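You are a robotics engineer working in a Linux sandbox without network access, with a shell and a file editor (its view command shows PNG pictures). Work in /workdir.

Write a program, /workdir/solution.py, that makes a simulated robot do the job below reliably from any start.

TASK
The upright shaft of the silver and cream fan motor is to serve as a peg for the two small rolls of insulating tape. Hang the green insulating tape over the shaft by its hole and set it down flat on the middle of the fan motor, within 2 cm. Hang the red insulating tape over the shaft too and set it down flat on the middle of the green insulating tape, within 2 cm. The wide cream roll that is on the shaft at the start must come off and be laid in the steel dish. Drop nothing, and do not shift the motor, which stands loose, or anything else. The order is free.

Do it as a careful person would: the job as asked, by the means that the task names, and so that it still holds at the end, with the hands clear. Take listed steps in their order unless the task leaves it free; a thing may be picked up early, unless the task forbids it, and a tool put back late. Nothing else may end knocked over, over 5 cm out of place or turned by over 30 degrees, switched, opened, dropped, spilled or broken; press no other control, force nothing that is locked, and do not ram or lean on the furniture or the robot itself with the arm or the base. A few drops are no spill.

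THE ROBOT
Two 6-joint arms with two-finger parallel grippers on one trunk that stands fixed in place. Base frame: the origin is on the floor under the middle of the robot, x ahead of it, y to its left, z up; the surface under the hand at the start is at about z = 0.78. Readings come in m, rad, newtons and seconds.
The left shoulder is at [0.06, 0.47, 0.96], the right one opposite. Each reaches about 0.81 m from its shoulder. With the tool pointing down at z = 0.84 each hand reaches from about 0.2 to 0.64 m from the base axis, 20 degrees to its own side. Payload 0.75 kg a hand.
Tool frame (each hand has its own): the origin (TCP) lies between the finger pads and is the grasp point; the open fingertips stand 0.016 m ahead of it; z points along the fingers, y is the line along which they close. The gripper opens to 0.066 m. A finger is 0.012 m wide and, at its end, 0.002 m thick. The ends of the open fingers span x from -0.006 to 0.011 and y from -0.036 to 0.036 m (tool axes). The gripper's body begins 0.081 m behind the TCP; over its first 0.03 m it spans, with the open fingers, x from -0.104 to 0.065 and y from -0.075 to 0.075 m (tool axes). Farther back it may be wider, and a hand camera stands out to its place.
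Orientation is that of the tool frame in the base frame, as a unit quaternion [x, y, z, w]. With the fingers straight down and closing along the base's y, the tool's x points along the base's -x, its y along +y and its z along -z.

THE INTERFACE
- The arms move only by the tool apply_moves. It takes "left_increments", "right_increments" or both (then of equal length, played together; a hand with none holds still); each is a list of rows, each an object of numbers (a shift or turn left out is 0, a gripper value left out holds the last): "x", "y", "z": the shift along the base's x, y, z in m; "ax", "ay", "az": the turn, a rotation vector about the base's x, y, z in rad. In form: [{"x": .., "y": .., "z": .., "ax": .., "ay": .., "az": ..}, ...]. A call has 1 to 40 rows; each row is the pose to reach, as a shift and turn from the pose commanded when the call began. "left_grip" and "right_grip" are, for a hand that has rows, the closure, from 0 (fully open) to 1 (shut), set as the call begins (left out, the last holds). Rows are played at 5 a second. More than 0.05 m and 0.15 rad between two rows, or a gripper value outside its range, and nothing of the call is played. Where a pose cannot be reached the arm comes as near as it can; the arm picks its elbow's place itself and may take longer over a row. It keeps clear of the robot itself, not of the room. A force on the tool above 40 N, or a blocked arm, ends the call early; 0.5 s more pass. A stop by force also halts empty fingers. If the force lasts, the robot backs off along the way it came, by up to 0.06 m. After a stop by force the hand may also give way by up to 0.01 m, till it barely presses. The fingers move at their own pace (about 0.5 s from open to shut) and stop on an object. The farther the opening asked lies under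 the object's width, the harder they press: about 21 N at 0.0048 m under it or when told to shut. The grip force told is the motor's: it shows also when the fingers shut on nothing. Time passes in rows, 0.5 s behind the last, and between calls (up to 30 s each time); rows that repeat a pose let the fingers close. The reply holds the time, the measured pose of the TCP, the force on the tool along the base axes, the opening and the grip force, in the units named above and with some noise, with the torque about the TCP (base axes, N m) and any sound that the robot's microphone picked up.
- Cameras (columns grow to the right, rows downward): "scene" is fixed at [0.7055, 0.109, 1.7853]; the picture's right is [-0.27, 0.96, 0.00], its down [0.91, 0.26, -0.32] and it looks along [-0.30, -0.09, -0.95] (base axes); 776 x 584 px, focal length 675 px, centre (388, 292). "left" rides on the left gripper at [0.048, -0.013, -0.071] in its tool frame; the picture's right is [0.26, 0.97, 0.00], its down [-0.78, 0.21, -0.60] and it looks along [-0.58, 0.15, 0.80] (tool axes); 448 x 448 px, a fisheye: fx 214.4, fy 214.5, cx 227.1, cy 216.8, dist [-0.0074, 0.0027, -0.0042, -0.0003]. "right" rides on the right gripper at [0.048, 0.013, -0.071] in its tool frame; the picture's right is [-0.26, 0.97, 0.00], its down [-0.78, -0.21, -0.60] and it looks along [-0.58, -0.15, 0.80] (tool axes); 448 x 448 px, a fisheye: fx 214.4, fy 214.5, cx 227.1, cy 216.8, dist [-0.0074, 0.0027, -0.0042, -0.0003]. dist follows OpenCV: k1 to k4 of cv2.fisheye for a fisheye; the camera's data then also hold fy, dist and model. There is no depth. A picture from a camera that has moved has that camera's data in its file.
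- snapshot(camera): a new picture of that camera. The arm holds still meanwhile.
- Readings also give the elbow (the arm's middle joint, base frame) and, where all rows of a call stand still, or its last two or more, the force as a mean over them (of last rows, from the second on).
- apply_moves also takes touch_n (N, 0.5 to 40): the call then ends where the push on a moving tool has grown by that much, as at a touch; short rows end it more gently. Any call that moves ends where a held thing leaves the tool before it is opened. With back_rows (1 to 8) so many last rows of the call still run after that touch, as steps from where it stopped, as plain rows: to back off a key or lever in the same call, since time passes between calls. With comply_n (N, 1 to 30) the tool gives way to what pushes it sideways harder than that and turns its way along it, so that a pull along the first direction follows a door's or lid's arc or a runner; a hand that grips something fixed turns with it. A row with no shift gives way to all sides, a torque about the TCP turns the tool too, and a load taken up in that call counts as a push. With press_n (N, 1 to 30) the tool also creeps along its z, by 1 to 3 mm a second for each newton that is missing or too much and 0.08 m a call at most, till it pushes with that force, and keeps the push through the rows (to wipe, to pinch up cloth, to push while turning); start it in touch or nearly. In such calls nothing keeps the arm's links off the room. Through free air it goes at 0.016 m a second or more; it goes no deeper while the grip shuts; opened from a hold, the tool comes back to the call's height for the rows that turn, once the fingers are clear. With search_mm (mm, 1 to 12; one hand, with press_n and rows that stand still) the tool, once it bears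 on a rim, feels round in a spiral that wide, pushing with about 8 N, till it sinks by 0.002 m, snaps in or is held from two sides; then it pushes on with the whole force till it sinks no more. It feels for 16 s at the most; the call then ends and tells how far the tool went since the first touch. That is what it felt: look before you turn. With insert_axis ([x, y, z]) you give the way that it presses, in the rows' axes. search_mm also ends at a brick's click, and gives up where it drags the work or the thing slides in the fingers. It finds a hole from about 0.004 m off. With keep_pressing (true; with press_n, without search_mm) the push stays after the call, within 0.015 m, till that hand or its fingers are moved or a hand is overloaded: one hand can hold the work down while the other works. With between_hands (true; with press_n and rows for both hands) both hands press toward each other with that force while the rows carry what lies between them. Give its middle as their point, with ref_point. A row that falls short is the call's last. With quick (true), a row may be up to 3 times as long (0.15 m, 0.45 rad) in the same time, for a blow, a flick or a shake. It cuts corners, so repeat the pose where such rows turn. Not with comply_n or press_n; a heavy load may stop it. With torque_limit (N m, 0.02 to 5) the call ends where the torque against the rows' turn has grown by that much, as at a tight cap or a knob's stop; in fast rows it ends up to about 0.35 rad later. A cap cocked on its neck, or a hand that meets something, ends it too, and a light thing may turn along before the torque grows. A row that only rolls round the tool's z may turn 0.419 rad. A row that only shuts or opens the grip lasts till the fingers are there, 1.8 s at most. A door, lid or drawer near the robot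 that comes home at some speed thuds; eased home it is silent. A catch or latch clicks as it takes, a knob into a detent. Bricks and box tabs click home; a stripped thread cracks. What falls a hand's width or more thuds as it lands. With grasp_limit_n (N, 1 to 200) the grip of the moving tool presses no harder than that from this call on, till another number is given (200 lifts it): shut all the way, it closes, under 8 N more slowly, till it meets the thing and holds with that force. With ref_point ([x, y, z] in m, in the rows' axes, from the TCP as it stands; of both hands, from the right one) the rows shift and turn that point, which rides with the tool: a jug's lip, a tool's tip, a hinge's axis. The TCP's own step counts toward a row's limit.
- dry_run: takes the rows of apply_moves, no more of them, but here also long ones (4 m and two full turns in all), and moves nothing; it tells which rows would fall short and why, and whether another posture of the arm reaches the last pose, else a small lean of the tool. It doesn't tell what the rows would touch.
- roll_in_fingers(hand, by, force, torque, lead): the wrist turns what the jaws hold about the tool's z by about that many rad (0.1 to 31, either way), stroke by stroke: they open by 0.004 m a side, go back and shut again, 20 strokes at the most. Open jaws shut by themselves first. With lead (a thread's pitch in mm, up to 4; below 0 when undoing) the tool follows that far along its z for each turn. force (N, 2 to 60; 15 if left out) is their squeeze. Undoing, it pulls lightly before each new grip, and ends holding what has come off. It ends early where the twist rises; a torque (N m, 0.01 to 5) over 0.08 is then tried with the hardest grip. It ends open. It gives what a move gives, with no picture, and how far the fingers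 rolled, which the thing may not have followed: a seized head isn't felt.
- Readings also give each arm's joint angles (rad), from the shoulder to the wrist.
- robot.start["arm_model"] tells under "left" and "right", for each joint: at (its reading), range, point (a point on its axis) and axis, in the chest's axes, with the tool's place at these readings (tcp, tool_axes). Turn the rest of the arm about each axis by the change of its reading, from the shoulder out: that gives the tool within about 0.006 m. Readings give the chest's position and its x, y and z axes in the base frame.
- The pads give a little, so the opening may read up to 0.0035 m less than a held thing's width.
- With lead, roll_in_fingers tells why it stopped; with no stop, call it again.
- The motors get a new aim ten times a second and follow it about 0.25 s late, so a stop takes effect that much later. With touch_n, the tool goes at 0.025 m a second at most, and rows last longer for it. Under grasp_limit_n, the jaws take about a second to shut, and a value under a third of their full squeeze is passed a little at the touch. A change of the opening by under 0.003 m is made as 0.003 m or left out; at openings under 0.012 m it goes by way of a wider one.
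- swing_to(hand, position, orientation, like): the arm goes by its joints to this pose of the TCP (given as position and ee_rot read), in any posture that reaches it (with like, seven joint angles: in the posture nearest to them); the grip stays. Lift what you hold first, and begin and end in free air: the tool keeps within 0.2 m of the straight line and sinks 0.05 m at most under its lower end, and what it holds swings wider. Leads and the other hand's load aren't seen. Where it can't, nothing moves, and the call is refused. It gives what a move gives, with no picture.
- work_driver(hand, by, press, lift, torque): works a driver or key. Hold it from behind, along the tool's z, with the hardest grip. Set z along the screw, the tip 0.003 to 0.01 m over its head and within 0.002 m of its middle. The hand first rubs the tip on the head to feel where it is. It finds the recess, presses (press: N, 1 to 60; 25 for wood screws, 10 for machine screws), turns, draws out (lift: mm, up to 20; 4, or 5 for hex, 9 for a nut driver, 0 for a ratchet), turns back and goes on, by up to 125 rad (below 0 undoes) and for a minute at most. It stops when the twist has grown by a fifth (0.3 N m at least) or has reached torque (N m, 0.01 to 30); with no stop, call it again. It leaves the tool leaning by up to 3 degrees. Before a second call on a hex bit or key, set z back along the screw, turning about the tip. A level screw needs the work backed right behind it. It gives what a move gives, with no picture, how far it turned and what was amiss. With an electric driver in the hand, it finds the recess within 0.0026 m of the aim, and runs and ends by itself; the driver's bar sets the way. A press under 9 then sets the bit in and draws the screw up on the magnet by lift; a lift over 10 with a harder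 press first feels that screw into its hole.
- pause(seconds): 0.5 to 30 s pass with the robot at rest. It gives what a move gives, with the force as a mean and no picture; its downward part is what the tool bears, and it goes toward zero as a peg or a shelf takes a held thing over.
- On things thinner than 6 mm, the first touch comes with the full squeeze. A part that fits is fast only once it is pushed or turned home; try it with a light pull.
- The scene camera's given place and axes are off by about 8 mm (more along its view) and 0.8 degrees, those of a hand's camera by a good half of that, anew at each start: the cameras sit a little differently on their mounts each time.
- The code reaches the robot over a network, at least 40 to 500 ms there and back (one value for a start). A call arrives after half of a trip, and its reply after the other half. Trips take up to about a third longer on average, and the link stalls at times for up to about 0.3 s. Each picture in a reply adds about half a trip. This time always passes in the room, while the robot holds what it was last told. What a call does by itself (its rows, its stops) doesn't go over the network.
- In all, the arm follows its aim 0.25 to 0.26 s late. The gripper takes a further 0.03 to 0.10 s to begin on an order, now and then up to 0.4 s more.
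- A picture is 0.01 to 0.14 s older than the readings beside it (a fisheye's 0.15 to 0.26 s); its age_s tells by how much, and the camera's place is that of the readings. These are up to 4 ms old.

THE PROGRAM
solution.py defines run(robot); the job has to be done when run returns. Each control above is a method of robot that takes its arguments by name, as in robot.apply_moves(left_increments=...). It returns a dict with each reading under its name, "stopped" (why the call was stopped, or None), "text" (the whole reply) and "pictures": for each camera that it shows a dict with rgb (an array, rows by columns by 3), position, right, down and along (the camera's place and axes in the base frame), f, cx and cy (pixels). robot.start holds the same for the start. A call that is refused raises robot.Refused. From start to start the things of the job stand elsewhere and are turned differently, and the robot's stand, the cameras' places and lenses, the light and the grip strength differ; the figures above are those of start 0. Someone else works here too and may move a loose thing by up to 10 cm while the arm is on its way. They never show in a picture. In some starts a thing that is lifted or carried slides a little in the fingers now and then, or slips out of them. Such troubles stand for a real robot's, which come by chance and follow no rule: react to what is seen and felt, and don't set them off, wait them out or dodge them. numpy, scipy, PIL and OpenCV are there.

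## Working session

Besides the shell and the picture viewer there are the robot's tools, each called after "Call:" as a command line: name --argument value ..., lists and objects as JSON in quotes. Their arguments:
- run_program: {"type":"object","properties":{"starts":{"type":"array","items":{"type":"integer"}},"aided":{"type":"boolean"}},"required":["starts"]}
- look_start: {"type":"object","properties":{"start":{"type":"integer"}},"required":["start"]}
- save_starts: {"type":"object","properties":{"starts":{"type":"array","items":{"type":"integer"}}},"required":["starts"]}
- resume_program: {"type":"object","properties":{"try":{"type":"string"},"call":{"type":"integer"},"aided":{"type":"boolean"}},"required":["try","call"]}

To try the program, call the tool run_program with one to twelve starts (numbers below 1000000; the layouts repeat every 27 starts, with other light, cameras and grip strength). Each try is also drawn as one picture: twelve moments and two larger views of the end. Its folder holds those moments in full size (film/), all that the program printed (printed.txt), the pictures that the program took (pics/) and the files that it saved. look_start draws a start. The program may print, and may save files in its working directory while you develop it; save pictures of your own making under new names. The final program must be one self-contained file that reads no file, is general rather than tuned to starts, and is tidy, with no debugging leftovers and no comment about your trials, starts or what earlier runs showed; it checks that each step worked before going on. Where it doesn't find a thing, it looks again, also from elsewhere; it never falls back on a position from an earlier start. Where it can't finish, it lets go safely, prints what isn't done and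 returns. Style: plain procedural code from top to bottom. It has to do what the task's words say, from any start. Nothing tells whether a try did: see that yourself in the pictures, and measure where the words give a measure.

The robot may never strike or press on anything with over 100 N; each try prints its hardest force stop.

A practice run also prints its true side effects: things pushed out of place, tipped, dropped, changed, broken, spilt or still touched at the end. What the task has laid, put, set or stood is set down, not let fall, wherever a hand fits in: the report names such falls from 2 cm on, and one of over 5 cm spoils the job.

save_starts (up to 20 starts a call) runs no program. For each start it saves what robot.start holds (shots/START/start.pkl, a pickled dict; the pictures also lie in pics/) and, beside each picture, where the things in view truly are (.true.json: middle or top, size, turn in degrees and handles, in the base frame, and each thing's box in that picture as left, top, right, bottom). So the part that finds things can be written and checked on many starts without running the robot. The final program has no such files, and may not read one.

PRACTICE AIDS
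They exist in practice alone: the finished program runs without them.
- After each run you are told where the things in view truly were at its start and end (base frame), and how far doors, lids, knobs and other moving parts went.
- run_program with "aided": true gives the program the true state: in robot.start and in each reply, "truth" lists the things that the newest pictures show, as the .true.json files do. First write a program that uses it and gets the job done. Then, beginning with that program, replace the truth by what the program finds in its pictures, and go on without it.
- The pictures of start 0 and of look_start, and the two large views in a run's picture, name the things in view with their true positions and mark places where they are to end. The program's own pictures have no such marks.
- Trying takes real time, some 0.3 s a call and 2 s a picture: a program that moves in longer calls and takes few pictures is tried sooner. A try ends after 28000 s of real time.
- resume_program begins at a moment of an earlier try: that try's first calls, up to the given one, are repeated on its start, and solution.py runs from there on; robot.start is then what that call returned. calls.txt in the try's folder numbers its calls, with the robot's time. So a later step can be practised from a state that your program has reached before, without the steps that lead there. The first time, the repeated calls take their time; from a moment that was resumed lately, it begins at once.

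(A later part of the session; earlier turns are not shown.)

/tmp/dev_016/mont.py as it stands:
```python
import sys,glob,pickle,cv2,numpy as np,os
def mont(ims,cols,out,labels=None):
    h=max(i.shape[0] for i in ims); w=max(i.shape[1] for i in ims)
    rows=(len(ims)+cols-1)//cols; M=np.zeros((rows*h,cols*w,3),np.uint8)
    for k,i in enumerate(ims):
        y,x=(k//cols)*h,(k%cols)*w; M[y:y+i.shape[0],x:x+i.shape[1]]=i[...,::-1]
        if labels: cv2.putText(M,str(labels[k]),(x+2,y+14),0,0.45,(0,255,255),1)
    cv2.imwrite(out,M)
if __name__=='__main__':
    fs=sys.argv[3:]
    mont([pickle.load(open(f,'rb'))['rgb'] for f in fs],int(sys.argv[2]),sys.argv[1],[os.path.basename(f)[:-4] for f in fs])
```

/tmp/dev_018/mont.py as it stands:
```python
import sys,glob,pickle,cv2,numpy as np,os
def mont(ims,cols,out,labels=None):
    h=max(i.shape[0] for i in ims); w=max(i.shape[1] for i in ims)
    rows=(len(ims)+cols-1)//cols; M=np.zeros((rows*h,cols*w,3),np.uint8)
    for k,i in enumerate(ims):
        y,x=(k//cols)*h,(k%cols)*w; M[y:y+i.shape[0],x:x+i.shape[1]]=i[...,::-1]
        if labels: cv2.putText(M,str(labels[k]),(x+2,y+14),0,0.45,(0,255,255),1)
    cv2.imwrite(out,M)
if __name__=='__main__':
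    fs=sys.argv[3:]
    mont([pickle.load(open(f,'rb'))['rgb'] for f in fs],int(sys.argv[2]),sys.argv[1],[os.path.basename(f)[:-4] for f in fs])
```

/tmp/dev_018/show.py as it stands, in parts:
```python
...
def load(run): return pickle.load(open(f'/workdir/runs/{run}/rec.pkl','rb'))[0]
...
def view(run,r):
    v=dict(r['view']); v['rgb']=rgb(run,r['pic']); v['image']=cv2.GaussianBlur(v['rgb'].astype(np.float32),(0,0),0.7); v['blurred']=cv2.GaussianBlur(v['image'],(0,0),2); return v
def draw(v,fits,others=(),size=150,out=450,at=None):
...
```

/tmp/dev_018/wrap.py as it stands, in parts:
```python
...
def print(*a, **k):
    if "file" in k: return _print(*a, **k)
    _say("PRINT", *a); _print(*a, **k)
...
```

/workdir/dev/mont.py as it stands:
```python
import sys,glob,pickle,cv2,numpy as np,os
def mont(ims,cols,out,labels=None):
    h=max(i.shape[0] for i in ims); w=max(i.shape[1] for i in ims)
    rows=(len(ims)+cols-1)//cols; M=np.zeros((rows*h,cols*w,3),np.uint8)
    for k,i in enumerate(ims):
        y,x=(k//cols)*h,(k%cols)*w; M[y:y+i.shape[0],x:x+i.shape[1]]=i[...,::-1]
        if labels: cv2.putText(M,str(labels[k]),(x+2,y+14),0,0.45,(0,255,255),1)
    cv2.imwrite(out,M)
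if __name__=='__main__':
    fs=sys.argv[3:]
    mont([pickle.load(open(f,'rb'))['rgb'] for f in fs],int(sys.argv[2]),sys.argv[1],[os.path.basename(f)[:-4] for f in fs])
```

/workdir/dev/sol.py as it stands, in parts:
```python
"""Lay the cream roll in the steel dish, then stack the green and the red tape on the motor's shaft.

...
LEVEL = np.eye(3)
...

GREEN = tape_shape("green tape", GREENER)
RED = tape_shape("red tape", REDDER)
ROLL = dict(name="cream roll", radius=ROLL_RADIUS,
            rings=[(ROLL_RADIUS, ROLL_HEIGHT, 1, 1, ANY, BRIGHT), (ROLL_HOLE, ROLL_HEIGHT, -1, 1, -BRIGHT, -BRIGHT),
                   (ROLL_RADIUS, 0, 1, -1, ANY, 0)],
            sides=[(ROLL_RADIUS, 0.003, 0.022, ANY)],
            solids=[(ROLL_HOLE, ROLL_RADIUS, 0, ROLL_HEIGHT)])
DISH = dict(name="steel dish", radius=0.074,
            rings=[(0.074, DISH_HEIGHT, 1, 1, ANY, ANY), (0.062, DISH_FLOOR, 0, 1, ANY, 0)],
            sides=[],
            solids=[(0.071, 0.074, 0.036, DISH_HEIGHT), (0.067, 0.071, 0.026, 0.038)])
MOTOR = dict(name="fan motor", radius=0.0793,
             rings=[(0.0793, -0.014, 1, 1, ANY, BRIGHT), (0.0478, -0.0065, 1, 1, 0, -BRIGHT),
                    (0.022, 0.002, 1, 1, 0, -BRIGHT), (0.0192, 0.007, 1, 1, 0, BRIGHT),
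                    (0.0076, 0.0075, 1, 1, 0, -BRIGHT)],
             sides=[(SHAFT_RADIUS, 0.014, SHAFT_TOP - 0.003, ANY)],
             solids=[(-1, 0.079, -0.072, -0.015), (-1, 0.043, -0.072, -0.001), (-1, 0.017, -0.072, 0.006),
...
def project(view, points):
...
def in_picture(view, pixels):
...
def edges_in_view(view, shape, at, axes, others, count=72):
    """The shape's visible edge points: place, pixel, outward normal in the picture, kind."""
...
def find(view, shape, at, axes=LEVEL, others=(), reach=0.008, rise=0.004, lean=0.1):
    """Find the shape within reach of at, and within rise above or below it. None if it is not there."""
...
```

```bash
cd /workdir; sed -n 265,470p runs/019_start62/log.txt | grep -v "none d  tool $\|find red\|find green" | cut -c1-180 | head -150; python - <<'E'
import sys; sys.path.insert(0,'/workdir/dev')
import show, sol, numpy as np
from mont import mont
run='019_start62'; R=show.load(run)
v=show.view(run,R[134]); m=[r['fit'] for r in R[:134] if r['name']=='fan motor' and 'tool' not in r['view']]
print([ (np.round(f['at'],3),round(f['match'],2)) for f in m])
mont([show.draw(v,[R[134]['fit']],R[134]['others'],size=75),show.draw(v,[m[-1]],R[134]['others'],size=75),show.draw(v,[R[131]['fit']],[],size=75)],3,'/tmp/o.png',['false','earlier motor','red'])
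E
```

```text
 141  208.4   #143 find cream roll m0.76 at [603.  235.2 850.1] tilt [0.  0.1] sd [0.5 0.5 2.9 1.1 1.1] d [153.  235.2  20.1] tool 
 141  208.4   #145 find steel dish m0.97 at [604.8 234.8 809.9] tilt [ 0.2 -0.3] sd [0.4 0.3 2.  0.7 0.7] d [154.8 234.8  27.9] tool 
 141  208.4 GRIP left {'lean': 36, 'swing': 0, 'side': 1} cpu 0.1
 142  239.3 move l [ 603.   235.2 1020. ] miss [5.9 9.4 0.3] [-0.7 -1.1] n 1 q [0.33, 0.13, 1.65, -0.08, 0.71, 0.04]
 143  242.0 gap 0.036 -> 0.0353
 144  243.3 move l [603.  235.2 992. ] miss [-2.4  0.7 -2.6] [0.3 0.1] n 1 q [0.33, 0.15, 1.73, -0.03, 0.63, -0.01]
 146  245.2 move l [ 603.   235.2 1040. ] miss [-0.2 -0.6 -1.7] [ 0.2 -0. ] n 1 q [0.33, 0.02, 1.73, -0.03, 0.76, -0.01]
 147  245.2   #147 find cream roll m0.55 at [573.  240.7 816.2] tilt [ 1.3 -4.3] sd [1.  0.7 1.5 1.  1. ] d [-30.1   5.5 -35.8] tool [ 72.2 -53.1 232.1]
 147  245.2      offsets [-0.3  0.6 -1.2  1.8  1.4  0.8] -> [573.  240.7 816.2] [ 1.3 -4.3]
 148  245.2   #150 find steel dish m0.78 at [591.7 231.9 781.6] tilt [-0.3 -0.9] sd [1.2 1.1 1.7 0.7 0.8] d [-13.2  -2.5  -0.4] tool [ 76.2 -55.4 272.3]
 149  248.4 move l [574.9 234.2 901. ] miss [-1.1  0.7 -0.9] [ 0.3 -0.3] n 1 q [0.34, 0.35, 1.71, -0.03, 0.49, -0.13]
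 150  248.4 PRINT Starting the step afresh, because the cream roll is no longer where it was.
 151  250.7 move l [ 566.1  293.1 1000. ] miss [-0.9 -2.  -1. ] [0.3 0.2] n 1 q [0.34, 0.25, 1.53, -0.02, 0.78, -0.14]
 153  252.5   #154 find cream roll m0.76 at [603.  235.2 850.2] tilt [0.  0.1] sd [0.5 0.5 2.9 1.1 1.1] d [153.  235.2  20.2] tool 
 153  252.5   #156 find steel dish m0.96 at [604.8 234.8 809.9] tilt [ 0.2 -0.3] sd [0.3 0.3 2.  0.7 0.7] d [154.8 234.8  27.9] tool 
 153  252.5 GRIP left {'lean': 36, 'swing': 0, 'side': 1} cpu 0.1
 154  262.2 move l [ 603.   235.2 1020. ] miss [ 1.6  4.1 -1. ] [-0.1 -0.1] n 1 q [0.33, 0.13, 1.66, -0.04, 0.72, -0.0]
 155  263.6 gap 0.036 -> 0.0353
 156  264.8 move l [603.  235.2 992. ] miss [ 1.6 -3.2  4.2] [-0.3  0.4] n 1 q [0.33, 0.15, 1.71, -0.03, 0.64, -0.02]
 157  264.8   #157 find cream roll m0.63 at [582.3 238.2 804.3] tilt [ 0.3 -1. ] sd [0.8 0.5 1.1 0.9 0.8] d [-20.7   3.  -47.7] tool [ 73.9 -50.5 192.7]
 157  264.8      offsets [-0.3  0.6 -1.2  1.8  1.4  0.8] -> [582.3 238.2 804.3] [ 0.3 -1. ]
 158  264.8   #160 find steel dish m0.79 at [590.5 235.  784.2] tilt [ 1.6 -0.4] sd [0.8 0.6 1.  0.6 0.6] d [-14.4   0.7   2.2] tool [ 78.5 -50.7 214. ]
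 159  268.1 move l [582.7 236.7 889.3] miss [-1.3  0.6 -1. ] [-0.1 -0.1] n 1 q [0.34, 0.37, 1.77, -0.04, 0.38, -0.03]
 160  268.1   #161 find cream roll m0.65 at [590.1 239.8 797.6] tilt [ 1.3 -0.5] sd [0.5 0.6 0.6 0.4 0.3] d [ 7.8  1.6 -6.7] tool [ 24.8 -45.9 103.5]
 160  268.1      offsets [-0.3  0.6 -1.2  1.8  1.4  0.8] -> [590.1 239.8 797.6] [ 1.3 -0.5]
 161  269.4 move l [591.9 239.1 882.6] miss [ 0.8 -2.2  1.8] [-0.1  0.2] n 1 q [0.33, 0.4, 1.72, -0.03, 0.4, -0.01]
 162  269.4   #162 find cream roll m0.85 at [591.8 236.8 795.3] tilt [0.5 0.5] sd [0.3 0.2 0.3 0.3 0.3] d [ 1.8 -3.  -2.4] tool [ 29.4 -49.9  98.1]
 162  269.4      offsets [-0.3  0.6 -1.2  1.8  1.4  0.8] -> [591.8 236.8 795.3] [0.5 0.5]
 164  272.3 move l [592.2 237.1 840.3] miss [ 0.6  0.3 -0.3] [0.1 0.1] n 2 q [0.33, 0.53, 1.67, -0.03, 0.3, 0.01]
 165  272.3   #163 find cream roll m0.85 at [592.7 237.3 794.8] tilt [0.5 0.4] sd [0.2 0.1 0.1 0.2 0.2] d [ 0.9  0.5 -0.5] tool [ 20.7 -49.1  50.4]
 165  272.3      offsets [-0.3  0.6 -1.2  1.8  1.4  0.8] -> [592.7 237.3 794.8] [0.5 0.4]
 168  276.3 move l [592.9 237.4 814.8] miss [-0.1  0.7 -0.6] [0.2 0.3] n 3 q [0.33, 0.6, 1.66, -0.0, 0.25, -0.03]
 169  276.3   truth [('masking', (0.592, 0.248, 0.817), 13), ('steel p', (0.593, 0.245, 0.812), 13)]
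 169  276.3 PRINT Starting the step afresh, because the cream roll is no longer where it was.
 170  279.9 move l [ 601.7  287.  1000. ] miss [ 1.2  1.8 -1.2] [-0.2 -0.3] n 1 q [0.33, 0.34, 1.41, -0.05, 0.76, 0.03]
 172  281.9   truth [('masking', (0.594, 0.245, 0.808), 0), ('steel p', (0.595, 0.243, 0.803), 0)]
 172  281.9   #167 find cream roll m0.67 at [604.4 242.2 830.8] tilt [ 0. -0.] sd [0.5 0.5 3.  1.1 1.1] d [154.4 242.2   0.8] tool 
 172  281.9   #168 find fan motor m0.71 at [459.8  42.6 857.3] tilt [0.5 0.6] sd [0.5 0.7 3.5 0.7 0.5] d [ 9.8 42.6  5.3] tool 
 172  281.9   #169 find steel dish m0.90 at [606.3 236.3 783.3] tilt [ 0.4 -1.2] sd [0.4 0.5 2.9 0.8 0.9] d [156.3 236.3   1.3] tool 
 172  281.9 GRIP left {'lean': 36, 'swing': 0, 'side': 1} cpu 0.1
 173  294.9 move l [ 604.4  241.9 1020. ] miss [ 4.8  8.9 -4. ] [ 0.1 -0.7] n 1 q [0.31, 0.13, 1.66, -0.06, 0.72, 0.02]
 174  296.5 gap 0.024 -> 0.0236
 175  298.4 move l [604.4 241.9 936. ] miss [ 1.  -1.6  2.9] [-0.1  0.3] n 1 q [0.32, 0.21, 1.82, -0.03, 0.46, -0.01]
 176  298.4   #170 find cream roll m0.86 at [593.  242.2 795.5] tilt [0.4 0.7] sd [0.4 0.3 0.5 0.4 0.4] d [-11.4   0.3  -0.5] tool [ 36.1 -50.9 160.2]
 176  298.4      offsets [-0.3  0.6 -1.2  1.8  1.4  0.8] -> [593.  242.2 795.5] [0.4 0.7]
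 177  298.4   #174 find steel dish m0.89 at [592.5 241.4 783.4] tilt [-0.2  0.6] sd [0.5 0.4 0.5 0.4 0.4] d [-13.8   5.    1.4] tool [ 43.1 -51.7 169.8]
 178  301.1 move l [593.5 243.3 880.5] miss [-0.4 -0.6  1.1] [-0.3 -0.2] n 1 q [0.33, 0.4, 1.75, -0.05, 0.35, 0.03]
 179  301.1   #175 find cream roll m0.87 at [594.  243.2 795.1] tilt [0.5 0.5] sd [0.3 0.2 0.2 0.2 0.2] d [ 1.1  0.9 -0.4] tool [ 28.4 -48.   95.8]
 179  301.1      offsets [-0.3  0.6 -1.2  1.8  1.4  0.8] -> [594.  243.2 795.1] [0.5 0.5]
 181  304.0 move l [594.4 243.5 840.1] miss [1.4 0.1 0.1] [-0.2 -0.1] n 2 q [0.32, 0.53, 1.68, -0.04, 0.29, 0.01]
 182  304.0   #176 find cream roll m0.85 at [594.7 243.2 794.9] tilt [0.5 0.4] sd [0.2 0.1 0.1 0.2 0.2] d [ 0.7  0.1 -0.3] tool [ 21.9 -49.4  49.6]
 182  304.0      offsets [-0.3  0.6 -1.2  1.8  1.4  0.8] -> [594.7 243.2 794.9] [0.5 0.4]
 185  308.0 move l [594.9 243.3 814.9] miss [ 0.6  1.1 -0.7] [ 0.2 -0. ] n 3 q [0.32, 0.6, 1.66, -0.04, 0.25, 0.02]
 186  308.0   truth [('masking', (0.597, 0.249, 0.815), 9), ('steel p', (0.596, 0.247, 0.81), 9)]
 186  308.0 PRINT Starting the step afresh, because the cream roll is no longer where it was.
 187  311.5 move l [ 603.1  293.6 1000. ] miss [-3.3 -2.5 -4.8] [0.8 0.2] n 1 q [0.32, 0.34, 1.42, -0.02, 0.76, 0.0]
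 189  313.5   truth [('masking', (0.597, 0.245, 0.808), 0), ('steel p', (0.599, 0.246, 0.803), 0)]
 189  313.5   #180 find cream roll m0.73 at [608.5 241.1 848. ] tilt [0.  0.1] sd [0.5 0.5 2.9 1.1 1.1] d [158.5 241.1  18. ] tool 
 189  313.5   #182 find steel dish m0.88 at [610.3 241.6 809.1] tilt [ 0.1 -0.4] sd [0.4 0.3 2.1 0.7 0.7] d [160.3 241.6  27.1] tool 
 189  313.5 GRIP left {'lean': 36, 'swing': 0, 'side': 1} cpu 0.1
 190  325.1 move l [ 608.7  240.6 1020. ] miss [-1.4  0.1 -1.9] [0.1 0.6] n 1 q [0.31, 0.14, 1.65, -0.0, 0.71, -0.04]
 191  326.5 gap 0.024 -> 0.0236
 193  329.4 move l [608.7 240.6 936. ] miss [ 1.  -0.1  3.9] [-0.3  0.1] n 2 q [0.32, 0.22, 1.81, -0.04, 0.47, -0.0]
 194  329.4   #183 find cream roll m0.85 at [596.9 242.9 796.1] tilt [0.4 0.6] sd [0.4 0.3 0.5 0.4 0.4] d [-11.8   2.3   0.1] tool [ 37.  -51.4 160.6]
 194  329.4      offsets [-0.3  0.6 -1.2  1.8  1.4  0.8] -> [596.9 242.9 796.1] [0.4 0.6]
 195  329.4   #187 find steel dish m0.89 at [596.6 244.1 783.5] tilt [-0.2  0.7] sd [0.5 0.4 0.5 0.4 0.4] d [-13.9   2.8   1.5] tool [ 45.7 -50.4 170.5]
 196  332.2 move l [597.5 243.7 881.1] miss [-0.2 -1.2 -1.5] [ 0.  -0.4] n 1 q [0.32, 0.41, 1.73, -0.04, 0.37, 0.0]
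 197  332.2   #188 find cream roll m0.87 at [598.3 243.  795.2] tilt [0.4 0.5] sd [0.3 0.2 0.2 0.2 0.2] d [ 1.4  0.1 -0.9] tool [ 26.9 -48.2  94.4]
 197  332.2      offsets [-0.3  0.6 -1.2  1.8  1.4  0.8] -> [598.3 243.  795.2] [0.4 0.5]
 198  334.1 move l [598.6 243.4 840.2] miss [-1.1 -0.4  0.7] [0.3 0.3] n 1 q [0.32, 0.54, 1.66, -0.02, 0.31, -0.0]
 199  334.1   #189 find cream roll m0.89 at [598.3 243.5 794.7] tilt [0.5 0.4] sd [0.2 0.1 0.1 0.2 0.2] d [ 0.   0.5 -0.5] tool [ 20.5 -47.9  51.6]
 199  334.1      offsets [-0.3  0.6 -1.2  1.8  1.4  0.8] -> [598.3 243.5 794.7] [0.5 0.4]
 204  340.3 move l [598.5 243.6 814.7] miss [0.8 0.6 0.2] [-0.2  0.1] n 5 q [0.32, 0.61, 1.64, -0.02, 0.25, -0.01]
 205  340.3   truth [('masking', (0.599, 0.25, 0.812), 5), ('steel p', (0.601, 0.249, 0.806), 5)]
 205  340.3   #190 find cream roll m0.85 at [600.2 247.6 797.9] tilt [0.5 5. ] sd [0.2 0.1 0.1 0.2 0.2] d [1.9 4.1 3.2] tool [  8.3 -45.7  24.4]
 205  340.3      offsets [-0.3  0.6 -1.2  1.8  1.4  0.8] -> [600.2 247.6 797.9] [0.5 5. ]
 206  341.8 move l [600.4 249.4 817.8] miss [-0.5 -0.3  1.2] [0.3 0.2] n 1 q [0.31, 0.59, 1.69, -0.02, 0.22, 0.12]
 207  341.8   truth [('masking', (0.605, 0.255, 0.815), 9), ('steel p', (0.607, 0.254, 0.809), 9)]
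 207  341.8   #191 find cream roll m0.79 at [606.  251.4 800.8] tilt [-1.2  8.8] sd [0.2 0.1 0.1 0.2 0.2] d [5.8 3.7 2.9] tool [  4.3 -44.1  28.6]
 207  341.8      offsets [-0.3  0.6 -1.2  1.8  1.4  0.8] -> [606.  251.4 800.8] [-1.2  8.8]
 209  344.4 move l [605.6 254.4 820.6] miss [-0.8 -0.8  0.6] [0. 0.] n 2 q [0.3, 0.58, 1.72, -0.02, 0.14, 0.22]
 210  344.4   truth [('masking', (0.605, 0.258, 0.817), 13), ('steel p', (0.608, 0.258, 0.812), 13)]
 210  344.4   #192 find cream roll m0.79 at [607.7 254.  803.6] tilt [-1.9 13.3] sd [0.2 0.1 0.1 0.2 0.3] d [1.7 2.6 2.8] tool [  6.9 -46.   26.1]
 210  344.4      offsets [-0.3  0.6 -1.2  1.8  1.4  0.8] -> [607.7 254.  803.6] [-1.9 13.3]
 212  347.0 move l [607.  258.6 823.1] miss [0.6 0.5 0.9] [-0.2  0.3] n 2 q [0.29, 0.58, 1.76, 0.01, 0.09, 0.32]
 213  347.0   truth [('masking', (0.607, 0.264, 0.82), 19), ('steel p', (0.611, 0.262, 0.815), 19)]
 213  347.0   #193 find cream roll m0.79 at [609.7 259.3 806.2] tilt [-4.9 17.6] sd [0.2 0.1 0.1 0.2 0.4] d [2.  5.3 2.6] tool [  7.2 -44.7  25.7]
 213  347.0      offsets [-0.3  0.6 -1.2  1.8  1.4  0.8] -> [609.7 259.3 806.2] [-4.9 17.6]
 213  347.0 PRINT Starting the step afresh, because the left hand does not settle at the cream roll.
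 214  350.6 move l [ 600.7  306.6 1000. ] miss [-0.6  2.  -6.3] [ 0.7 -0.9] n 1 q [0.3, 0.29, 1.54, -0.05, 0.62, 0.38]
 216  352.4   truth [('masking', (0.609, 0.26, 0.808), 0), ('steel p', (0.612, 0.261, 0.803), 0)]
 216  352.4   #196 find cream roll m0.62 at [620.1 254.3 823.3] tilt [-0. -0.] sd [0.5 0.5 3.9 1.1 1.1] d [170.1 254.3  -6.7] tool 
 216  352.4   #197 find fan motor m0.70 at [459.8  42.6 857.7] tilt [0.5 0.6] sd [0.5 0.7 3.5 0.7 0.6] d [ 9.8 42.6  5.7] tool 
 216  352.4   #198 find steel dish m0.63 at [623.6 256.9 810. ] tilt [-0.1 -0.8] sd [0.5 0.4 3.1 0.8 0.9] d [173.6 256.9  28. ] tool 
 216  352.4 GRIP left {'lean': 36, 'swing': 0, 'side': 1} cpu 0.1
 217  364.3 move l [ 620.6  254.4 1020. ] miss [ 1.2 -0.9 -1. ] [0.2 0.2] n 1 q [0.29, 0.17, 1.61, -0.02, 0.73, -0.03]
 218  365.7 gap 0.024 -> 0.0236
 219  367.6 move l [620.6 254.4 936. ] miss [-1.3 -0.5  0.2] [0.3 0. ] n 1 q [0.29, 0.24, 1.78, -0.03, 0.48, -0.01]
 220  367.6   #199 find cream roll m0.85 at [608.5 257.7 795.7] tilt [0.4 0.6] sd [0.5 0.3 0.5 0.4 0.4] d [-12.1   3.2  -0.3] tool [ 33.1 -48.6 159.3]
 220  367.6      offsets [-0.3  0.6 -1.2  1.8  1.4  0.8] -> [608.5 257.7 795.7] [0.4 0.6]
 221  367.6   #200 find steel dish m0.92 at [610.1 259.2 783. ] tilt [-0.1  0.7] sd [0.5 0.4 0.5 0.4 0.4] d [-14.1   2.1   1. ] tool [ 39.1 -46.6 170.2]
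 222  370.1 move l [609.1 258.5 880.7] miss [-0.7 -0.4 -0.7] [-0.1 -0.1] n 1 q [0.29, 0.42, 1.71, -0.03, 0.37, 0.01]
 223  370.1   #201 find cream roll m0.91 at [609.9 258.1 795.4] tilt [0.3 0.5] sd [0.3 0.2 0.2 0.2 0.2] d [ 1.5  0.4 -0.3] tool [ 26.8 -48.3  94.8]
 223  370.1      offsets [-0.3  0.6 -1.2  1.8  1.4  0.8] -> [609.9 258.1 795.4] [0.3 0.5]
 224  372.0 move l [610.2 258.4 840.4] miss [-0.1  1.1  0. ] [ 0.1 -0.1] n 1 q [0.29, 0.55, 1.64, -0.04, 0.32, 0.01]
 225  372.0   #202 find cream roll m0.91 at [610.2 258.9 794.9] tilt [0.4 0.4] sd [0.2 0.1 0.1 0.2 0.2] d [ 0.3  0.8 -0.5] tool [ 21.1 -49.9  50.6]
 225  372.0      offsets [-0.3  0.6 -1.2  1.8  1.4  0.8] -> [610.2 258.9 794.9] [0.4 0.4]
 229  377.0 STOPPED stopped in row 2 (left hand): the force on the tool passed its limit at 40 N (the readings are from after the stop); the commanded pose is now the measured one
 229  377.0 move l [610.4 259.  814.9] miss [ 6.6 -1.7 16.5] [-2.   0.6] n 4 q [0.29, 0.6, 1.61, -0.03, 0.26, 0.0]
 229  377.0 PRINT Starting the step afresh, because the arm was stopped in row 2 (left hand): the force on the tool passed its limit at 40 N (the readings are from after the stop);
 230  380.1 move l [ 623.3  306.4 1000. ] miss [ 1.5 -0.5  5.6] [-0.1  0.1] n 1 q [0.29, 0.37, 1.36, -0.03, 0.73, 0.0]
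 232  382.1   truth [('masking', (0.616, 0.257, 0.808), 0), ('steel p', (0.613, 0.261, 0.803), 0)]
 232  382.1   #205 find cream roll m0.57 at [627.1 251.2 820.4] tilt [-0. -0.] sd [0.6 0.5 4.5 1.1 1.1] d [177.1 251.2  -9.6] tool 
 232  382.1   #206 find fan motor m0.71 at [459.9  42.8 858.3] tilt [0.4 0.7] sd [0.5 0.7 3.5 0.7 0.6] d [ 9.9 42.8  6.3] tool 
 232  382.1   #207 find steel dish m0.71 at [624.1 256.6 810.9] tilt [-0.6 -0.6] sd [0.4 0.4 3.4 0.8 0.8] d [174.1 256.6  28.9] tool 
 232  382.1 GRIP left {'lean': 36, 'swing': 0, 'side': 1} cpu 0.1
 233  393.7 move l [ 627.7  251.2 1020. ] miss [  1.    8.7 -14.3] [ 0.9 -1.3] n 1 q [0.29, 0.19, 1.6, -0.07, 0.73, 0.03]
 234  395.1 gap 0.024 -> 0.0236
 235  396.8 move l [627.7 251.2 936. ] miss [-2.1 -0.2 -0.9] [ 0.2 -0.5] n 1 q [0.3, 0.26, 1.75, -0.05, 0.49, -0.0]
 236  396.8   #208 find cream roll m0.84 at [615.9 254.6 795.6] tilt [0.5 0.6] sd [0.4 0.3 0.5 0.4 0.4] d [-11.8   3.4  -0.4] tool [ 31.5 -50.1 159.2]
 236  396.8      offsets [-0.3  0.6 -1.2  1.8  1.4  0.8] -> [615.9 254.6 795.6] [0.5 0.6]
 237  396.8   #209 find steel dish m0.96 at [610.6 259.1 783. ] tilt [-0.1  0.7] sd [0.5 0.3 0.5 0.4 0.4] d [-14.1   2.3   1. ] tool [ 43.7 -47.4 165.7]
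 238  399.3 move l [616.6 255.6 880.6] miss [-0.6 -0.5 -0.7] [0.3 0.3] n 1 q [0.29, 0.45, 1.67, -0.02, 0.39, 0.01]
 239  399.3   #210 find cream roll m0.90 at [616.8 255.  795.2] tilt [0.4 0.5] sd [0.3 0.2 0.2 0.2 0.2] d [ 0.9  0.4 -0.4] tool [ 26.8 -47.6  94.8]
 239  399.3      offsets [-0.3  0.6 -1.2  1.8  1.4  0.8] -> [616.8 255.  795.2] [0.4 0.5]
 240  401.2 move l [617.1 255.4 840.2] miss [ 0.1 -0.7 -0. ] [0.2 0.1] n 1 q [0.29, 0.58, 1.59, -0.02, 0.34, -0.01]
 241  401.2   #211 find cream roll m0.94 at [617.  255.7 795. ] tilt [0.5 0.4] sd [0.2 0.1 0.1 0.1 0.2] d [ 0.2  0.7 -0.2] tool [ 20.8 -48.   50.4]
 241  401.2      offsets [-0.3  0.6 -1.2  1.8  1.4  0.8] -> [617.  255.7 795. ] [0.5 0.4]
 245  406.2 move l [617.2 255.8 815. ] miss [-0.3  0.7 -0.6] [ 0.1 -0.4] n 4 q [0.29, 0.64, 1.58, -0.05, 0.29, 0.01]
 246  406.2   truth [('masking', (0.618, 0.262, 0.811), 3), ('steel p', (0.615, 0.263, 0.805), 3)]
 246  406.2   #212 find cream roll m0.89 at [618.9 260.2 796.7] tilt [0.3 3.2] sd [0.1 0.1 0.1 0.1 0.2] d [1.9 4.5 1.6] tool [  7.8 -45.4  25.6]
 246  406.2      offsets [-0.3  0.6 -1.2  1.8  1.4  0.8] -> [618.9 260.2 796.7] [0.3 3.2]
 249  409.6 move l [619.  261.3 816.6] miss [-0.7  1.2 -0.3] [ 0.  -0.2] n 3 q [0.28, 0.63, 1.61, -0.02, 0.25, 0.06]
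 250  409.6   truth [('masking', (0.618, 0.268, 0.814), 8), ('steel p', (0.618, 0.268, 0.808), 8)]
 250  409.6   #213 find cream roll m0.84 at [620.1 264.9 799.1] tilt [-0.7  7.3] sd [0.2 0.1 0.1 0.2 0.2] d [1.3 4.7 2.4] tool [  7.1 -46.1  24.9]
 250  409.6      offsets [-0.3  0.6 -1.2  1.8  1.4  0.8] -> [620.1 264.9 799.1] [-0.7  7.3]
 251  411.3 move l [619.9 267.5 819. ] miss [ 0.7 -0.   0.3] [-0.  -0.1] n 1 q [0.27, 0.61, 1.65, -0.03, 0.2, 0.19]
 252  411.3   truth [('masking', (0.621, 0.272, 0.816), 12), ('steel p', (0.621, 0.271, 0.811), 12)]
 252  411.3   #214 find cream roll m0.81 at [623.2 267.9 803.1] tilt [-3.  11.8] sd [0.2 0.1 0.1 0.2 0.3] d [3. 3. 4.] tool [  6.3 -45.8  24.8]
 252  411.3      offsets [-0.3  0.6 -1.2  1.8  1.4  0.8] -> [623.2 267.9 803.1] [-3.  11.8]
 253  412.9 move l [622.1 272.  822.7] miss [ 0.6 -0.7  1.7] [-0.1 -0. ] n 1 q [0.27, 0.6, 1.71, -0.04, 0.11, 0.31]
 254  412.9   truth [('masking', (0.623, 0.275, 0.818), 14), ('steel p', (0.624, 0.275, 0.813), 14)]
 254  412.9   #215 find cream roll m0.81 at [626.2 271.4 804.3] tilt [-5.1 13.3] sd [0.2 0.1 0.1 0.2 0.3] d [3.1 3.5 1.1] tool [  8.1 -44.9  28.1]
 254  412.9      offsets [-0.3  0.6 -1.2  1.8  1.4  0.8] -> [626.2 271.4 804.3] [-5.1 13.3]
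 255  414.8 gap 0 -> 0.0175
 256  414.8   truth [('masking', (0.617, 0.275, 0.818), 13), ('steel p', (0.623, 0.274, 0.811), 12)]
 256  414.8   #216 find cream roll m0.85 at [619.8 270.7 803.7] tilt [-5.5 12.4] sd [0.2 0.1 0.1 0.6 1.2] d [-6.8 -0.  -1.8] tool [ 14.5 -46.7  25.2]
 256  414.8   #217 find cream roll m0.52 at [621.  271.  803.8] tilt [-4.3 12.5] sd [0.4 0.1 0.1 0.5 1.3] d [-3.3  0.5 -0.7] tool [ 13.5 -46.4  25.9]
 256  414.8   #218 find cream roll m0.63 at [621.4 271.3 804.6] tilt [-7.6 11.9] sd [0.4 0.3 0.3 0.9 1.3] d [-7.4  0.3 -2.3] tool [ 12.7 -46.3  25.5]
 256  414.8   #225 find cream roll m0.87 at [619.8 270.7 803.7] tilt [-5.4 12.3] sd [0.2 0.1 0.1 0.6 1.2] d [-7.1 -0.8  1.6] tool [ 14.5 -46.7  25.2]
[(array([0.459, 0.042, 0.854]), np.float32(0.92)), (array([0.459, 0.043, 0.857]), np.float32(0.93)), (array([0.459, 0.042, 0.855]), np.float32(0.79))]
```

View /tmp/o.png

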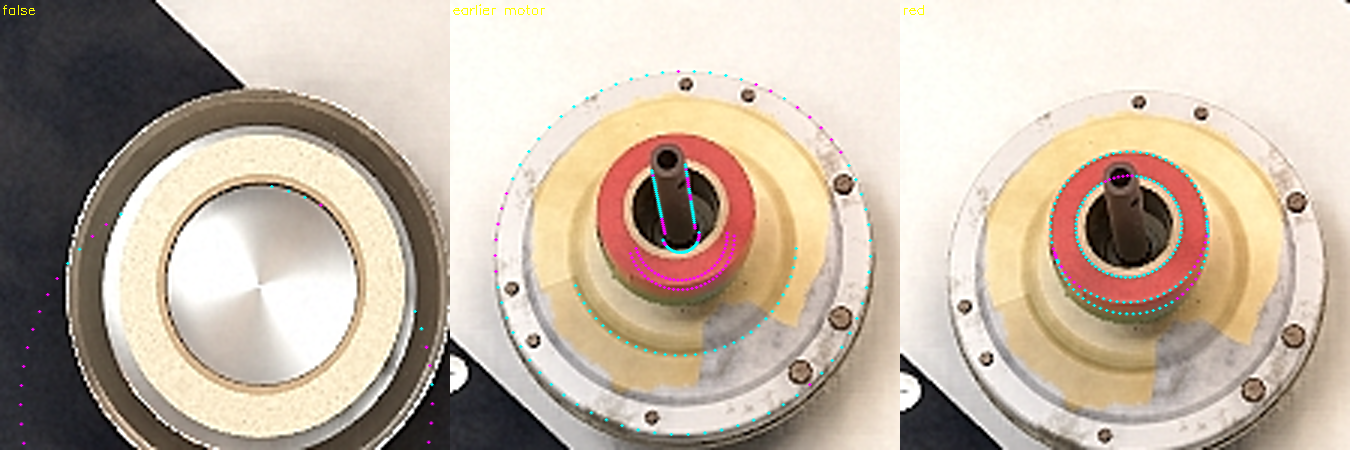

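```bash
cd /workdir; cat > /tmp/sc.py <<'E'
import sys,glob,pickle; sys.path.insert(0,'/workdir/dev')
import show, sol, numpy as np, cv2
from sol import *
cv2.setNumThreads(1)
part=int(sys.argv[1])
runs=sorted(d.split('/')[-1] for d in glob.glob('/workdir/runs/01[89]_*'))[part::2]
allfits=[]
_fs=sol.fit_shape
def fs(*a):
    f=_fs(*a)
    if f:
        P,uv,n,K=edges_in_view(a[0],a[1],f['at'],f['axes'],a[6]); f['n']=int(in_picture(a[0],uv).sum()); f['n0']=len(edges_in_view(a[0],a[1],f['at'],f['axes'],())[0]); allfits.append(f)
    return f
sol.fit_shape=fs
out=[]
for run in runs:
    R=show.load(run); pics=sorted({r['pic'] for r in R if 'tool' not in r['view'] and r['name']!='fingers' and 'dist' not in r['view']})
    for pic in [pics[0],pics[len(pics)//2],pics[-1]]:
        rs=[r for r in R if r['pic']==pic]; v=show.view(run,rs[0])
        for r in rs:
            sh={'green tape':GREEN,'red tape':RED,'cream roll':ROLL,'steel dish':DISH,'fan motor':MOTOR}[r['name']]
            allfits.clear(); sol.find(v,sh,r['args'][0],LEVEL,r['others'],*r['args'][2])
            out.append((run,pic,r['n'],r['name'],[(float(f['match']),f['n'],f['n0'],project(v,f['at']),f['at'][2]) for f in allfits]))
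pickle.dump(out,open(f'/tmp/sc{part}.pkl','wb'))
E
(python /tmp/sc.py 0 & python /tmp/sc.py 1; wait); cat > /tmp/sc2.py <<'E'
import pickle,numpy as np,collections
O=pickle.load(open('/tmp/sc0.pkl','rb'))+pickle.load(open('/tmp/sc1.pkl','rb'))
T=collections.defaultdict(list); F=collections.defaultdict(list)
for run,pic,n,name,fits in O:
    if not fits: continue
    b=max(fits,key=lambda f:f[0]); T[name].append((round(b[0],2),b[1],b[2],run[2:].replace('_start','s'),n))
    fa=[f for f in fits if np.linalg.norm(f[3]-b[3])>12]
    if fa: f=max(fa,key=lambda f:f[0]); F[name].append((round(f[0],2),f[1],f[2],run[2:].replace('_start','s'),n))
for k in T:
    print(k,'best, lowest:',sorted(T[k])[:22] if k=='green tape' else sorted(T[k])[:8]); print('   others, highest:',sorted(F[k])[::-1][:8])
E
python /tmp/sc2.py
```

```text
red tape best, lowest: [(0.69, 188, 188, '8s39', 77), (0.77, 187, 187, '8s34', 183), (0.79, 184, 184, '9s59', 95), (0.79, 187, 187, '8s23', 78), (0.8, 186, 186, '8s42', 0), (0.8, 186, 186, '8s42', 45), (0.8, 188, 188, '8s36', 88), (0.8, 188, 188, '8s5', 78)]
   others, highest: [(0.26, 105, 188, '9s28', 0), (0.26, 105, 188, '8s28', 0), (0.25, 189, 189, '8s39', 0), (0.25, 105, 188, '9s28', 75), (0.24, 189, 189, '8s39', 77), (0.24, 106, 188, '9s28', 46), (0.23, 189, 189, '8s39', 51), (0.22, 187, 187, '9s62', 0)]
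green tape best, lowest: [(0.13, 189, 189, '8s34', 184), (0.13, 189, 189, '8s36', 89), (0.14, 175, 186, '8s23', 79), (0.14, 189, 189, '9s34', 98), (0.15, 188, 188, '8s42', 64), (0.16, 178, 178, '9s8', 143), (0.16, 184, 184, '8s48', 71), (0.17, 179, 187, '8s39', 78), (0.18, 142, 187, '9s32', 133), (0.18, 179, 188, '9s61', 63), (0.18, 189, 189, '8s47', 81), (0.2, 142, 187, '8s32', 102), (0.21, 112, 188, '9s62', 262), (0.21, 179, 187, '8s5', 79), (0.23, 189, 189, '9s59', 96), (0.25, 186, 186, '9s28', 76), (0.26, 189, 189, '8s35', 90), (0.27, 187, 187, '8s52', 72), (0.28, 187, 187, '8s28', 91), (0.28, 189, 189, '9s35', 96), (0.48, 144, 144, '9s62', 153), (0.77, 188, 188, '8s5', 43)]
   others, highest: [(0.29, 189, 189, '9s35', 51), (0.29, 189, 189, '8s35', 47), (0.27, 187, 187, '8s52', 72), (0.26, 187, 187, '8s28', 46), (0.23, 189, 189, '8s5', 43), (0.22, 189, 189, '9s59', 1), (0.22, 189, 189, '8s5', 1), (0.22, 186, 186, '9s28', 47)]
cream roll best, lowest: [(0.62, 88, 144, '9s62', 263), (0.72, 184, 184, '9s61', 64), (0.73, 184, 184, '9s61', 47), (0.76, 138, 144, '9s62', 154), (0.77, 144, 144, '8s39', 79), (0.78, 144, 144, '8s39', 53), (0.79, 176, 176, '8s52', 55), (0.79, 182, 182, '8s48', 2)]
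   others, highest: [(0.55, 180, 180, '9s59', 69), (0.55, 158, 187, '9s32', 134), (0.55, 158, 187, '8s32', 103), (0.54, 187, 187, '8s5', 44), (0.54, 156, 188, '8s39', 53), (0.53, 161, 185, '8s52', 73), (0.52, 186, 186, '9s34', 58), (0.52, 180, 180, '9s59', 97)]
fan motor best, lowest: [(0.48, 183, 256, '8s28', 93), (0.56, 271, 271, '9s62', 155), (0.62, 197, 261, '9s28', 78), (0.66, 195, 258, '9s28', 49), (0.67, 201, 268, '8s52', 56), (0.67, 201, 269, '8s52', 74), (0.68, 187, 243, '9s59', 70), (0.7, 190, 272, '9s32', 135)]
   others, highest: [(0.56, 161, 161, '8s39', 54), (0.52, 182, 182, '9s32', 101), (0.49, 171, 171, '9s32', 135), (0.48, 231, 254, '8s52', 74), (0.48, 231, 254, '8s52', 56), (0.48, 199, 206, '9s28', 78), (0.48, 196, 272, '8s32', 65), (0.47, 219, 266, '8s47', 3)]
steel dish best, lowest: [(0.56, 82, 144, '9s62', 265), (0.58, 144, 144, '8s47', 66), (0.58, 144, 144, '8s47', 84), (0.63, 144, 144, '8s32', 105), (0.65, 144, 144, '8s32', 66), (0.67, 120, 133, '8s48', 74), (0.68, 118, 133, '8s48', 47), (0.7, 119, 119, '8s42', 4)]
   others, highest: [(0.7, 41, 144, '8s28', 4), (0.66, 72, 144, '8s47', 4), (0.62, 72, 144, '9s62', 4), (0.62, 41, 144, '9s59', 4), (0.61, 72, 144, '9s8', 4), (0.59, 116, 144, '8s23', 4), (0.59, 72, 144, '8s35', 4), (0.57, 72, 144, '9s35', 4)]
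```

```bash
cd /workdir; awk '$1>=88 && $1<=112' runs/019_start32/log.txt | grep -v "none d  tool $" | cut -c1-190 | awk '!/find (red|green)/ || c++<6' | head -50; echo; grep -v "none d  tool $" runs/019_start59/log.txt | awk '$1>=30 && $1<=46' | cut -c1-190 | head -40
```

```text
  90  124.7 move r [ 417.5 -232.9  794.5] miss [0.1 1.3 1.1] [-0.3 -0.2] n 3 q [0.59, 0.36, 2.3, -0.02, -0.26, -0.01]
  91  124.7   #72 find green tape m0.77 at [ 416.6 -233.5  780.6] tilt [0.2 0.3] sd [0.2 0.1 0.1 0.2 0.2] d [-0.9 -0.6  0.6] tool [14.6 -0.6 17.7]
  91  124.7      offsets [-0.  -0.3 -0.3  1.5  2.1  0.5] -> [ 418.5 -232.3  780.2] [0.1 0.2]
  92  126.5 gap 0 -> 0.0591
  94  128.0 move r [ 418.6 -232.4  820. ] miss [-1.7 -0.9 -1.2] [ 0.6 -0.1] n 1 q [0.58, 0.23, 2.3, -0.07, -0.12, 0.05]
  95  128.0   truth [('insulat', (0.424, -0.238, 0.828), 1)]
  96  131.7 move r [ 418.6 -232.4  985. ] miss [-1.2  1.4 -4.8] [ 0.8 -0. ] n 1 q [0.59, -0.12, 2.07, -0.01, 0.47, -0.01]
  97  131.7   truth [('insulat', (0.425, -0.235, 0.986), 4)]
  97  131.7   #73 find green tape m0.74 at [ 417.3 -231.1  978. ] tilt [-2.4 -2.3] sd [0.2 0.1 0.1 0.4 0.3] d [ 0.5  0.2 -2.1] tool [14.9 -0.  19.5]
  97  131.7   #74 find green tape m0.73 at [ 417.2 -231.1  978. ] tilt [-2.4 -2.3] sd [0.2 0.1 0.1 0.4 0.3] d [ 1.9  1.1 -2.3] tool [14.9 -0.  19.5]
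  97  131.7   #75 find green tape m0.75 at [ 417.3 -231.1  978. ] tilt [-2.5 -2.4] sd [0.2 0.1 0.1 0.4 0.3] d [-0.9 -0.8 -2.2] tool [14.9 -0.1 19.6]
  97  131.7   #76 find green tape m0.52 at [ 417.2 -231.2  977.1] tilt [-0.6 -1.8] sd [0.2 0.1 0.1 0.4 0.3] d [ 3.4  2.  -3.7] tool [15.5 -0.1 20.1]
  97  131.7   #77 find green tape m0.75 at [ 417.4 -231.1  977.9] tilt [-2.5 -2.4] sd [0.2 0.1 0.1 0.4 0.3] d [-2.4 -1.8 -2.4] tool [14.9 -0.1 19.6]
  98  137.5 move r [492.3   9.9 985. ] miss [ 1.3  0.3 -1.2] [-0.6  0.6] n 1 q [0.84, 0.65, 0.91, -0.03, 0.92, -0.03]
  99  137.5   truth [('insulat', (0.504, 0.007, 0.987), 7)]
  99  137.5   #95 find fan motor m0.98 at [490.9  53.6 852.1] tilt [-0.5 -0.2] sd [0.2 0.2 0.6 0.4 0.3] d [-28.2  14.    0.1] tool [ 67.8  32.  143.8]
  99  137.5      offsets [-0.  -0.5 -0.2  1.7  2.6  0.6] -> [487.8  52.2 852. ] [-0. -0.]
  99  137.5 move r [487.8  52.2 978. ] miss [  4.3 -42.4   1. ] [-3.6 -4. ] n 0 q [0.84, 0.65, 0.91, -0.03, 0.91, -0.03]
  99  137.5 PRINT Trying again, because the right hand cannot reach [0.5 0.1 1. ].
 100  141.8 move r [492.1   9.8 985. ] miss [0.9 1.4 0.7] [-0.3  0.2] n 1 q [0.84, 0.78, 0.62, -0.03, 1.17, -0.03]
 101  141.8   truth [('insulat', (0.505, 0.009, 0.993), 1)]
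 102  143.0 move r [492.3   9.9 985. ] miss [-3.3  2.1  4.1] [ 0.3 -0.6] n 1 q [0.84, 0.76, 0.64, -0.02, 1.16, -0.03]
 103  143.0   truth [('insulat', (0.502, 0.01, 0.997), 1)]
 103  143.0   #96 find fan motor m0.94 at [487.6  51.6 852.3] tilt [-0.2 -0. ] sd [0.2 0.2 0.7 0.5 0.4] d [-31.5  12.    0.3] tool [ 61.6  26.9 156.9]
 103  143.0      offsets [-0.  -0.5 -0.1  1.8  2.7  0.7] -> [486.3  51.3 852. ] [-0. -0.]
 103  143.0 move r [486.3  51.3 978. ] miss [  1.8 -39.9  10.7] [ 0.2 -0.6] n 0 q [0.84, 0.76, 0.65, -0.02, 1.16, -0.03]
 103  143.0 PRINT Trying again, because the right hand cannot reach [0.5 0.1 1. ].
 104  144.6 move r [488.2  11.3 985. ] miss [-0.2 -0.4 -3.9] [0.3 0.2] n 1 q [0.84, 0.76, 0.67, -0.02, 1.15, -0.05]
 105  144.6   truth [('insulat', (0.501, 0.009, 0.989), 1)]
 106  145.7 move r [492.3   9.9 985. ] miss [-0.7  0.2  5.6] [-0.3 -0.3] n 1 q [0.84, 0.76, 0.64, -0.03, 1.16, -0.03]
 107  145.7   truth [('insulat', (0.504, 0.008, 0.999), 2)]
 107  145.7   #97 find fan motor m0.95 at [486.5  51.  851.6] tilt [ 0.  -0.1] sd [0.2 0.2 0.7 0.5 0.4] d [-32.5  11.4  -0.4] tool [ 64.   31.6 157.8]
 107  145.7      offsets [-0.  -0.6 -0.1  1.7  2.8  0.6] -> [486.5  50.3 852. ] [-0. -0.]
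 107  145.7 move r [486.5  50.3 978. ] miss [  4.5 -41.4  13.1] [-0.3 -0.3] n 0 q [0.84, 0.76, 0.65, -0.03, 1.15, -0.03]
 107  145.7 PRINT Starting the step afresh, because the right hand cannot reach [0.5 0.1 1. ].
 108  147.3 move r [ 492.1   10.5 1020. ] miss [0.4 0.4 4. ] [-0.3 -0.2] n 1 q [0.84, 0.77, 0.59, -0.03, 1.2, -0.03]
 109  150.8 move r [ 418.5 -232.3 1000. ] miss [2.  1.1 1.7] [ 0.2 -0.1] n 1 q [0.58, -0.13, 2.02, -0.02, 0.52, -0.02]
 111  157.0 move r [ 418.5 -232.2  790.2] miss [1.7 2.6 3.2] [-0.6 -0.6] n 2 q [0.59, 0.34, 2.3, -0.02, -0.24, -0.02]
 112  158.6 gap 0.066 -> 0.066

  30   52.5   truth [('masking', (0.578, 0.323, 0.901), 2)]
  30   52.5   #34 find steel dish m0.87 at [633.4 345.  782.3] tilt [ 0.2 -0. ] sd [1.5 0.3 1.2 0.5 0.7] d [ 2.  -8.3  0.8] tool [ 28.3 -15.1 148.3]
  30   52.5      offsets [ 0.1 -0.7 -0.8 -1.   2.8 -0.7] -> [634.5 344.4 782.1] [ 0.1 -0. ]
  33   57.8 move l [611.8 334.  851.1] miss [-0.7  0.1  1.7] [-0.1  0.1] n 3 q [0.16, 0.5, 1.61, 0.03, 0.42, -0.05]
  34   57.8   truth [('masking', (0.615, 0.334, 0.862), 2)]
  34   57.8   #35 find steel dish m0.80 at [634.8 342.9 784.1] tilt [ 0.4 -0.2] sd [0.9 0.2 0.7 0.4 0.6] d [ 0.3 -1.5  2. ] tool [ 34.  -35.2  95.3]
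  34   57.8      offsets [ 0.2 -0.1 -1.3 -0.9  2.6 -0.7] -> [637.5 341.8 782.3] [ 0.2 -0.2]
  36   61.3 move l [637.1 339.9 833.3] miss [-0.7 -1.3 -0. ] [0.1 0.2] n 2 q [0.14, 0.59, 1.51, 0.02, 0.44, -0.04]
  37   61.3   truth [('masking', (0.639, 0.34, 0.845), 2)]
  37   61.3   #36 find steel dish m0.74 at [636.6 341.7 782.9] tilt [ 0.3 -1. ] sd [1.2 0.4 1.1 0.6 0.6] d [-0.9 -0.2  0.7] tool [ 42.1 -44.7  68.5]
  37   61.3      offsets [ 0.2  0.2 -1.6 -0.7  2.5 -0.4] -> [638.3 340.7 782.3] [ 0.3 -0.6]
  39   65.5 move l [637.9 338.7 803.3] miss [-0.3  1.1 -0.7] [ 0.1 -0.1] n 2 q [0.14, 0.65, 1.52, 0.02, 0.38, -0.05]
  40   65.5   truth [('masking', (0.638, 0.341, 0.814), 2)]
  41   67.4 move l [637.9 338.7 794.3] miss [1.1 0.8 3.8] [-0.2 -0.1] n 1 q [0.14, 0.66, 1.52, 0.01, 0.36, -0.04]
  42   67.4   truth [('masking', (0.639, 0.341, 0.81), 2)]
  43   69.5 move l [637.9 338.7 792.3] miss [3.7 0.7 5.6] [-1.   0.2] n 1 q [0.14, 0.66, 1.53, 0.01, 0.34, -0.03]
  44   69.5   truth [('masking', (0.641, 0.341, 0.81), 2)]
  45   71.5 move l [637.9 338.7 789.3] miss [ 4.3 -0.8  8.1] [-0.7  0.5] n 1 q [0.14, 0.66, 1.54, 0.01, 0.31, -0.05]
  46   71.5   truth [('masking', (0.641, 0.34, 0.809), 1), ('steel p', (0.639, 0.34, 0.803), 1)]
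```

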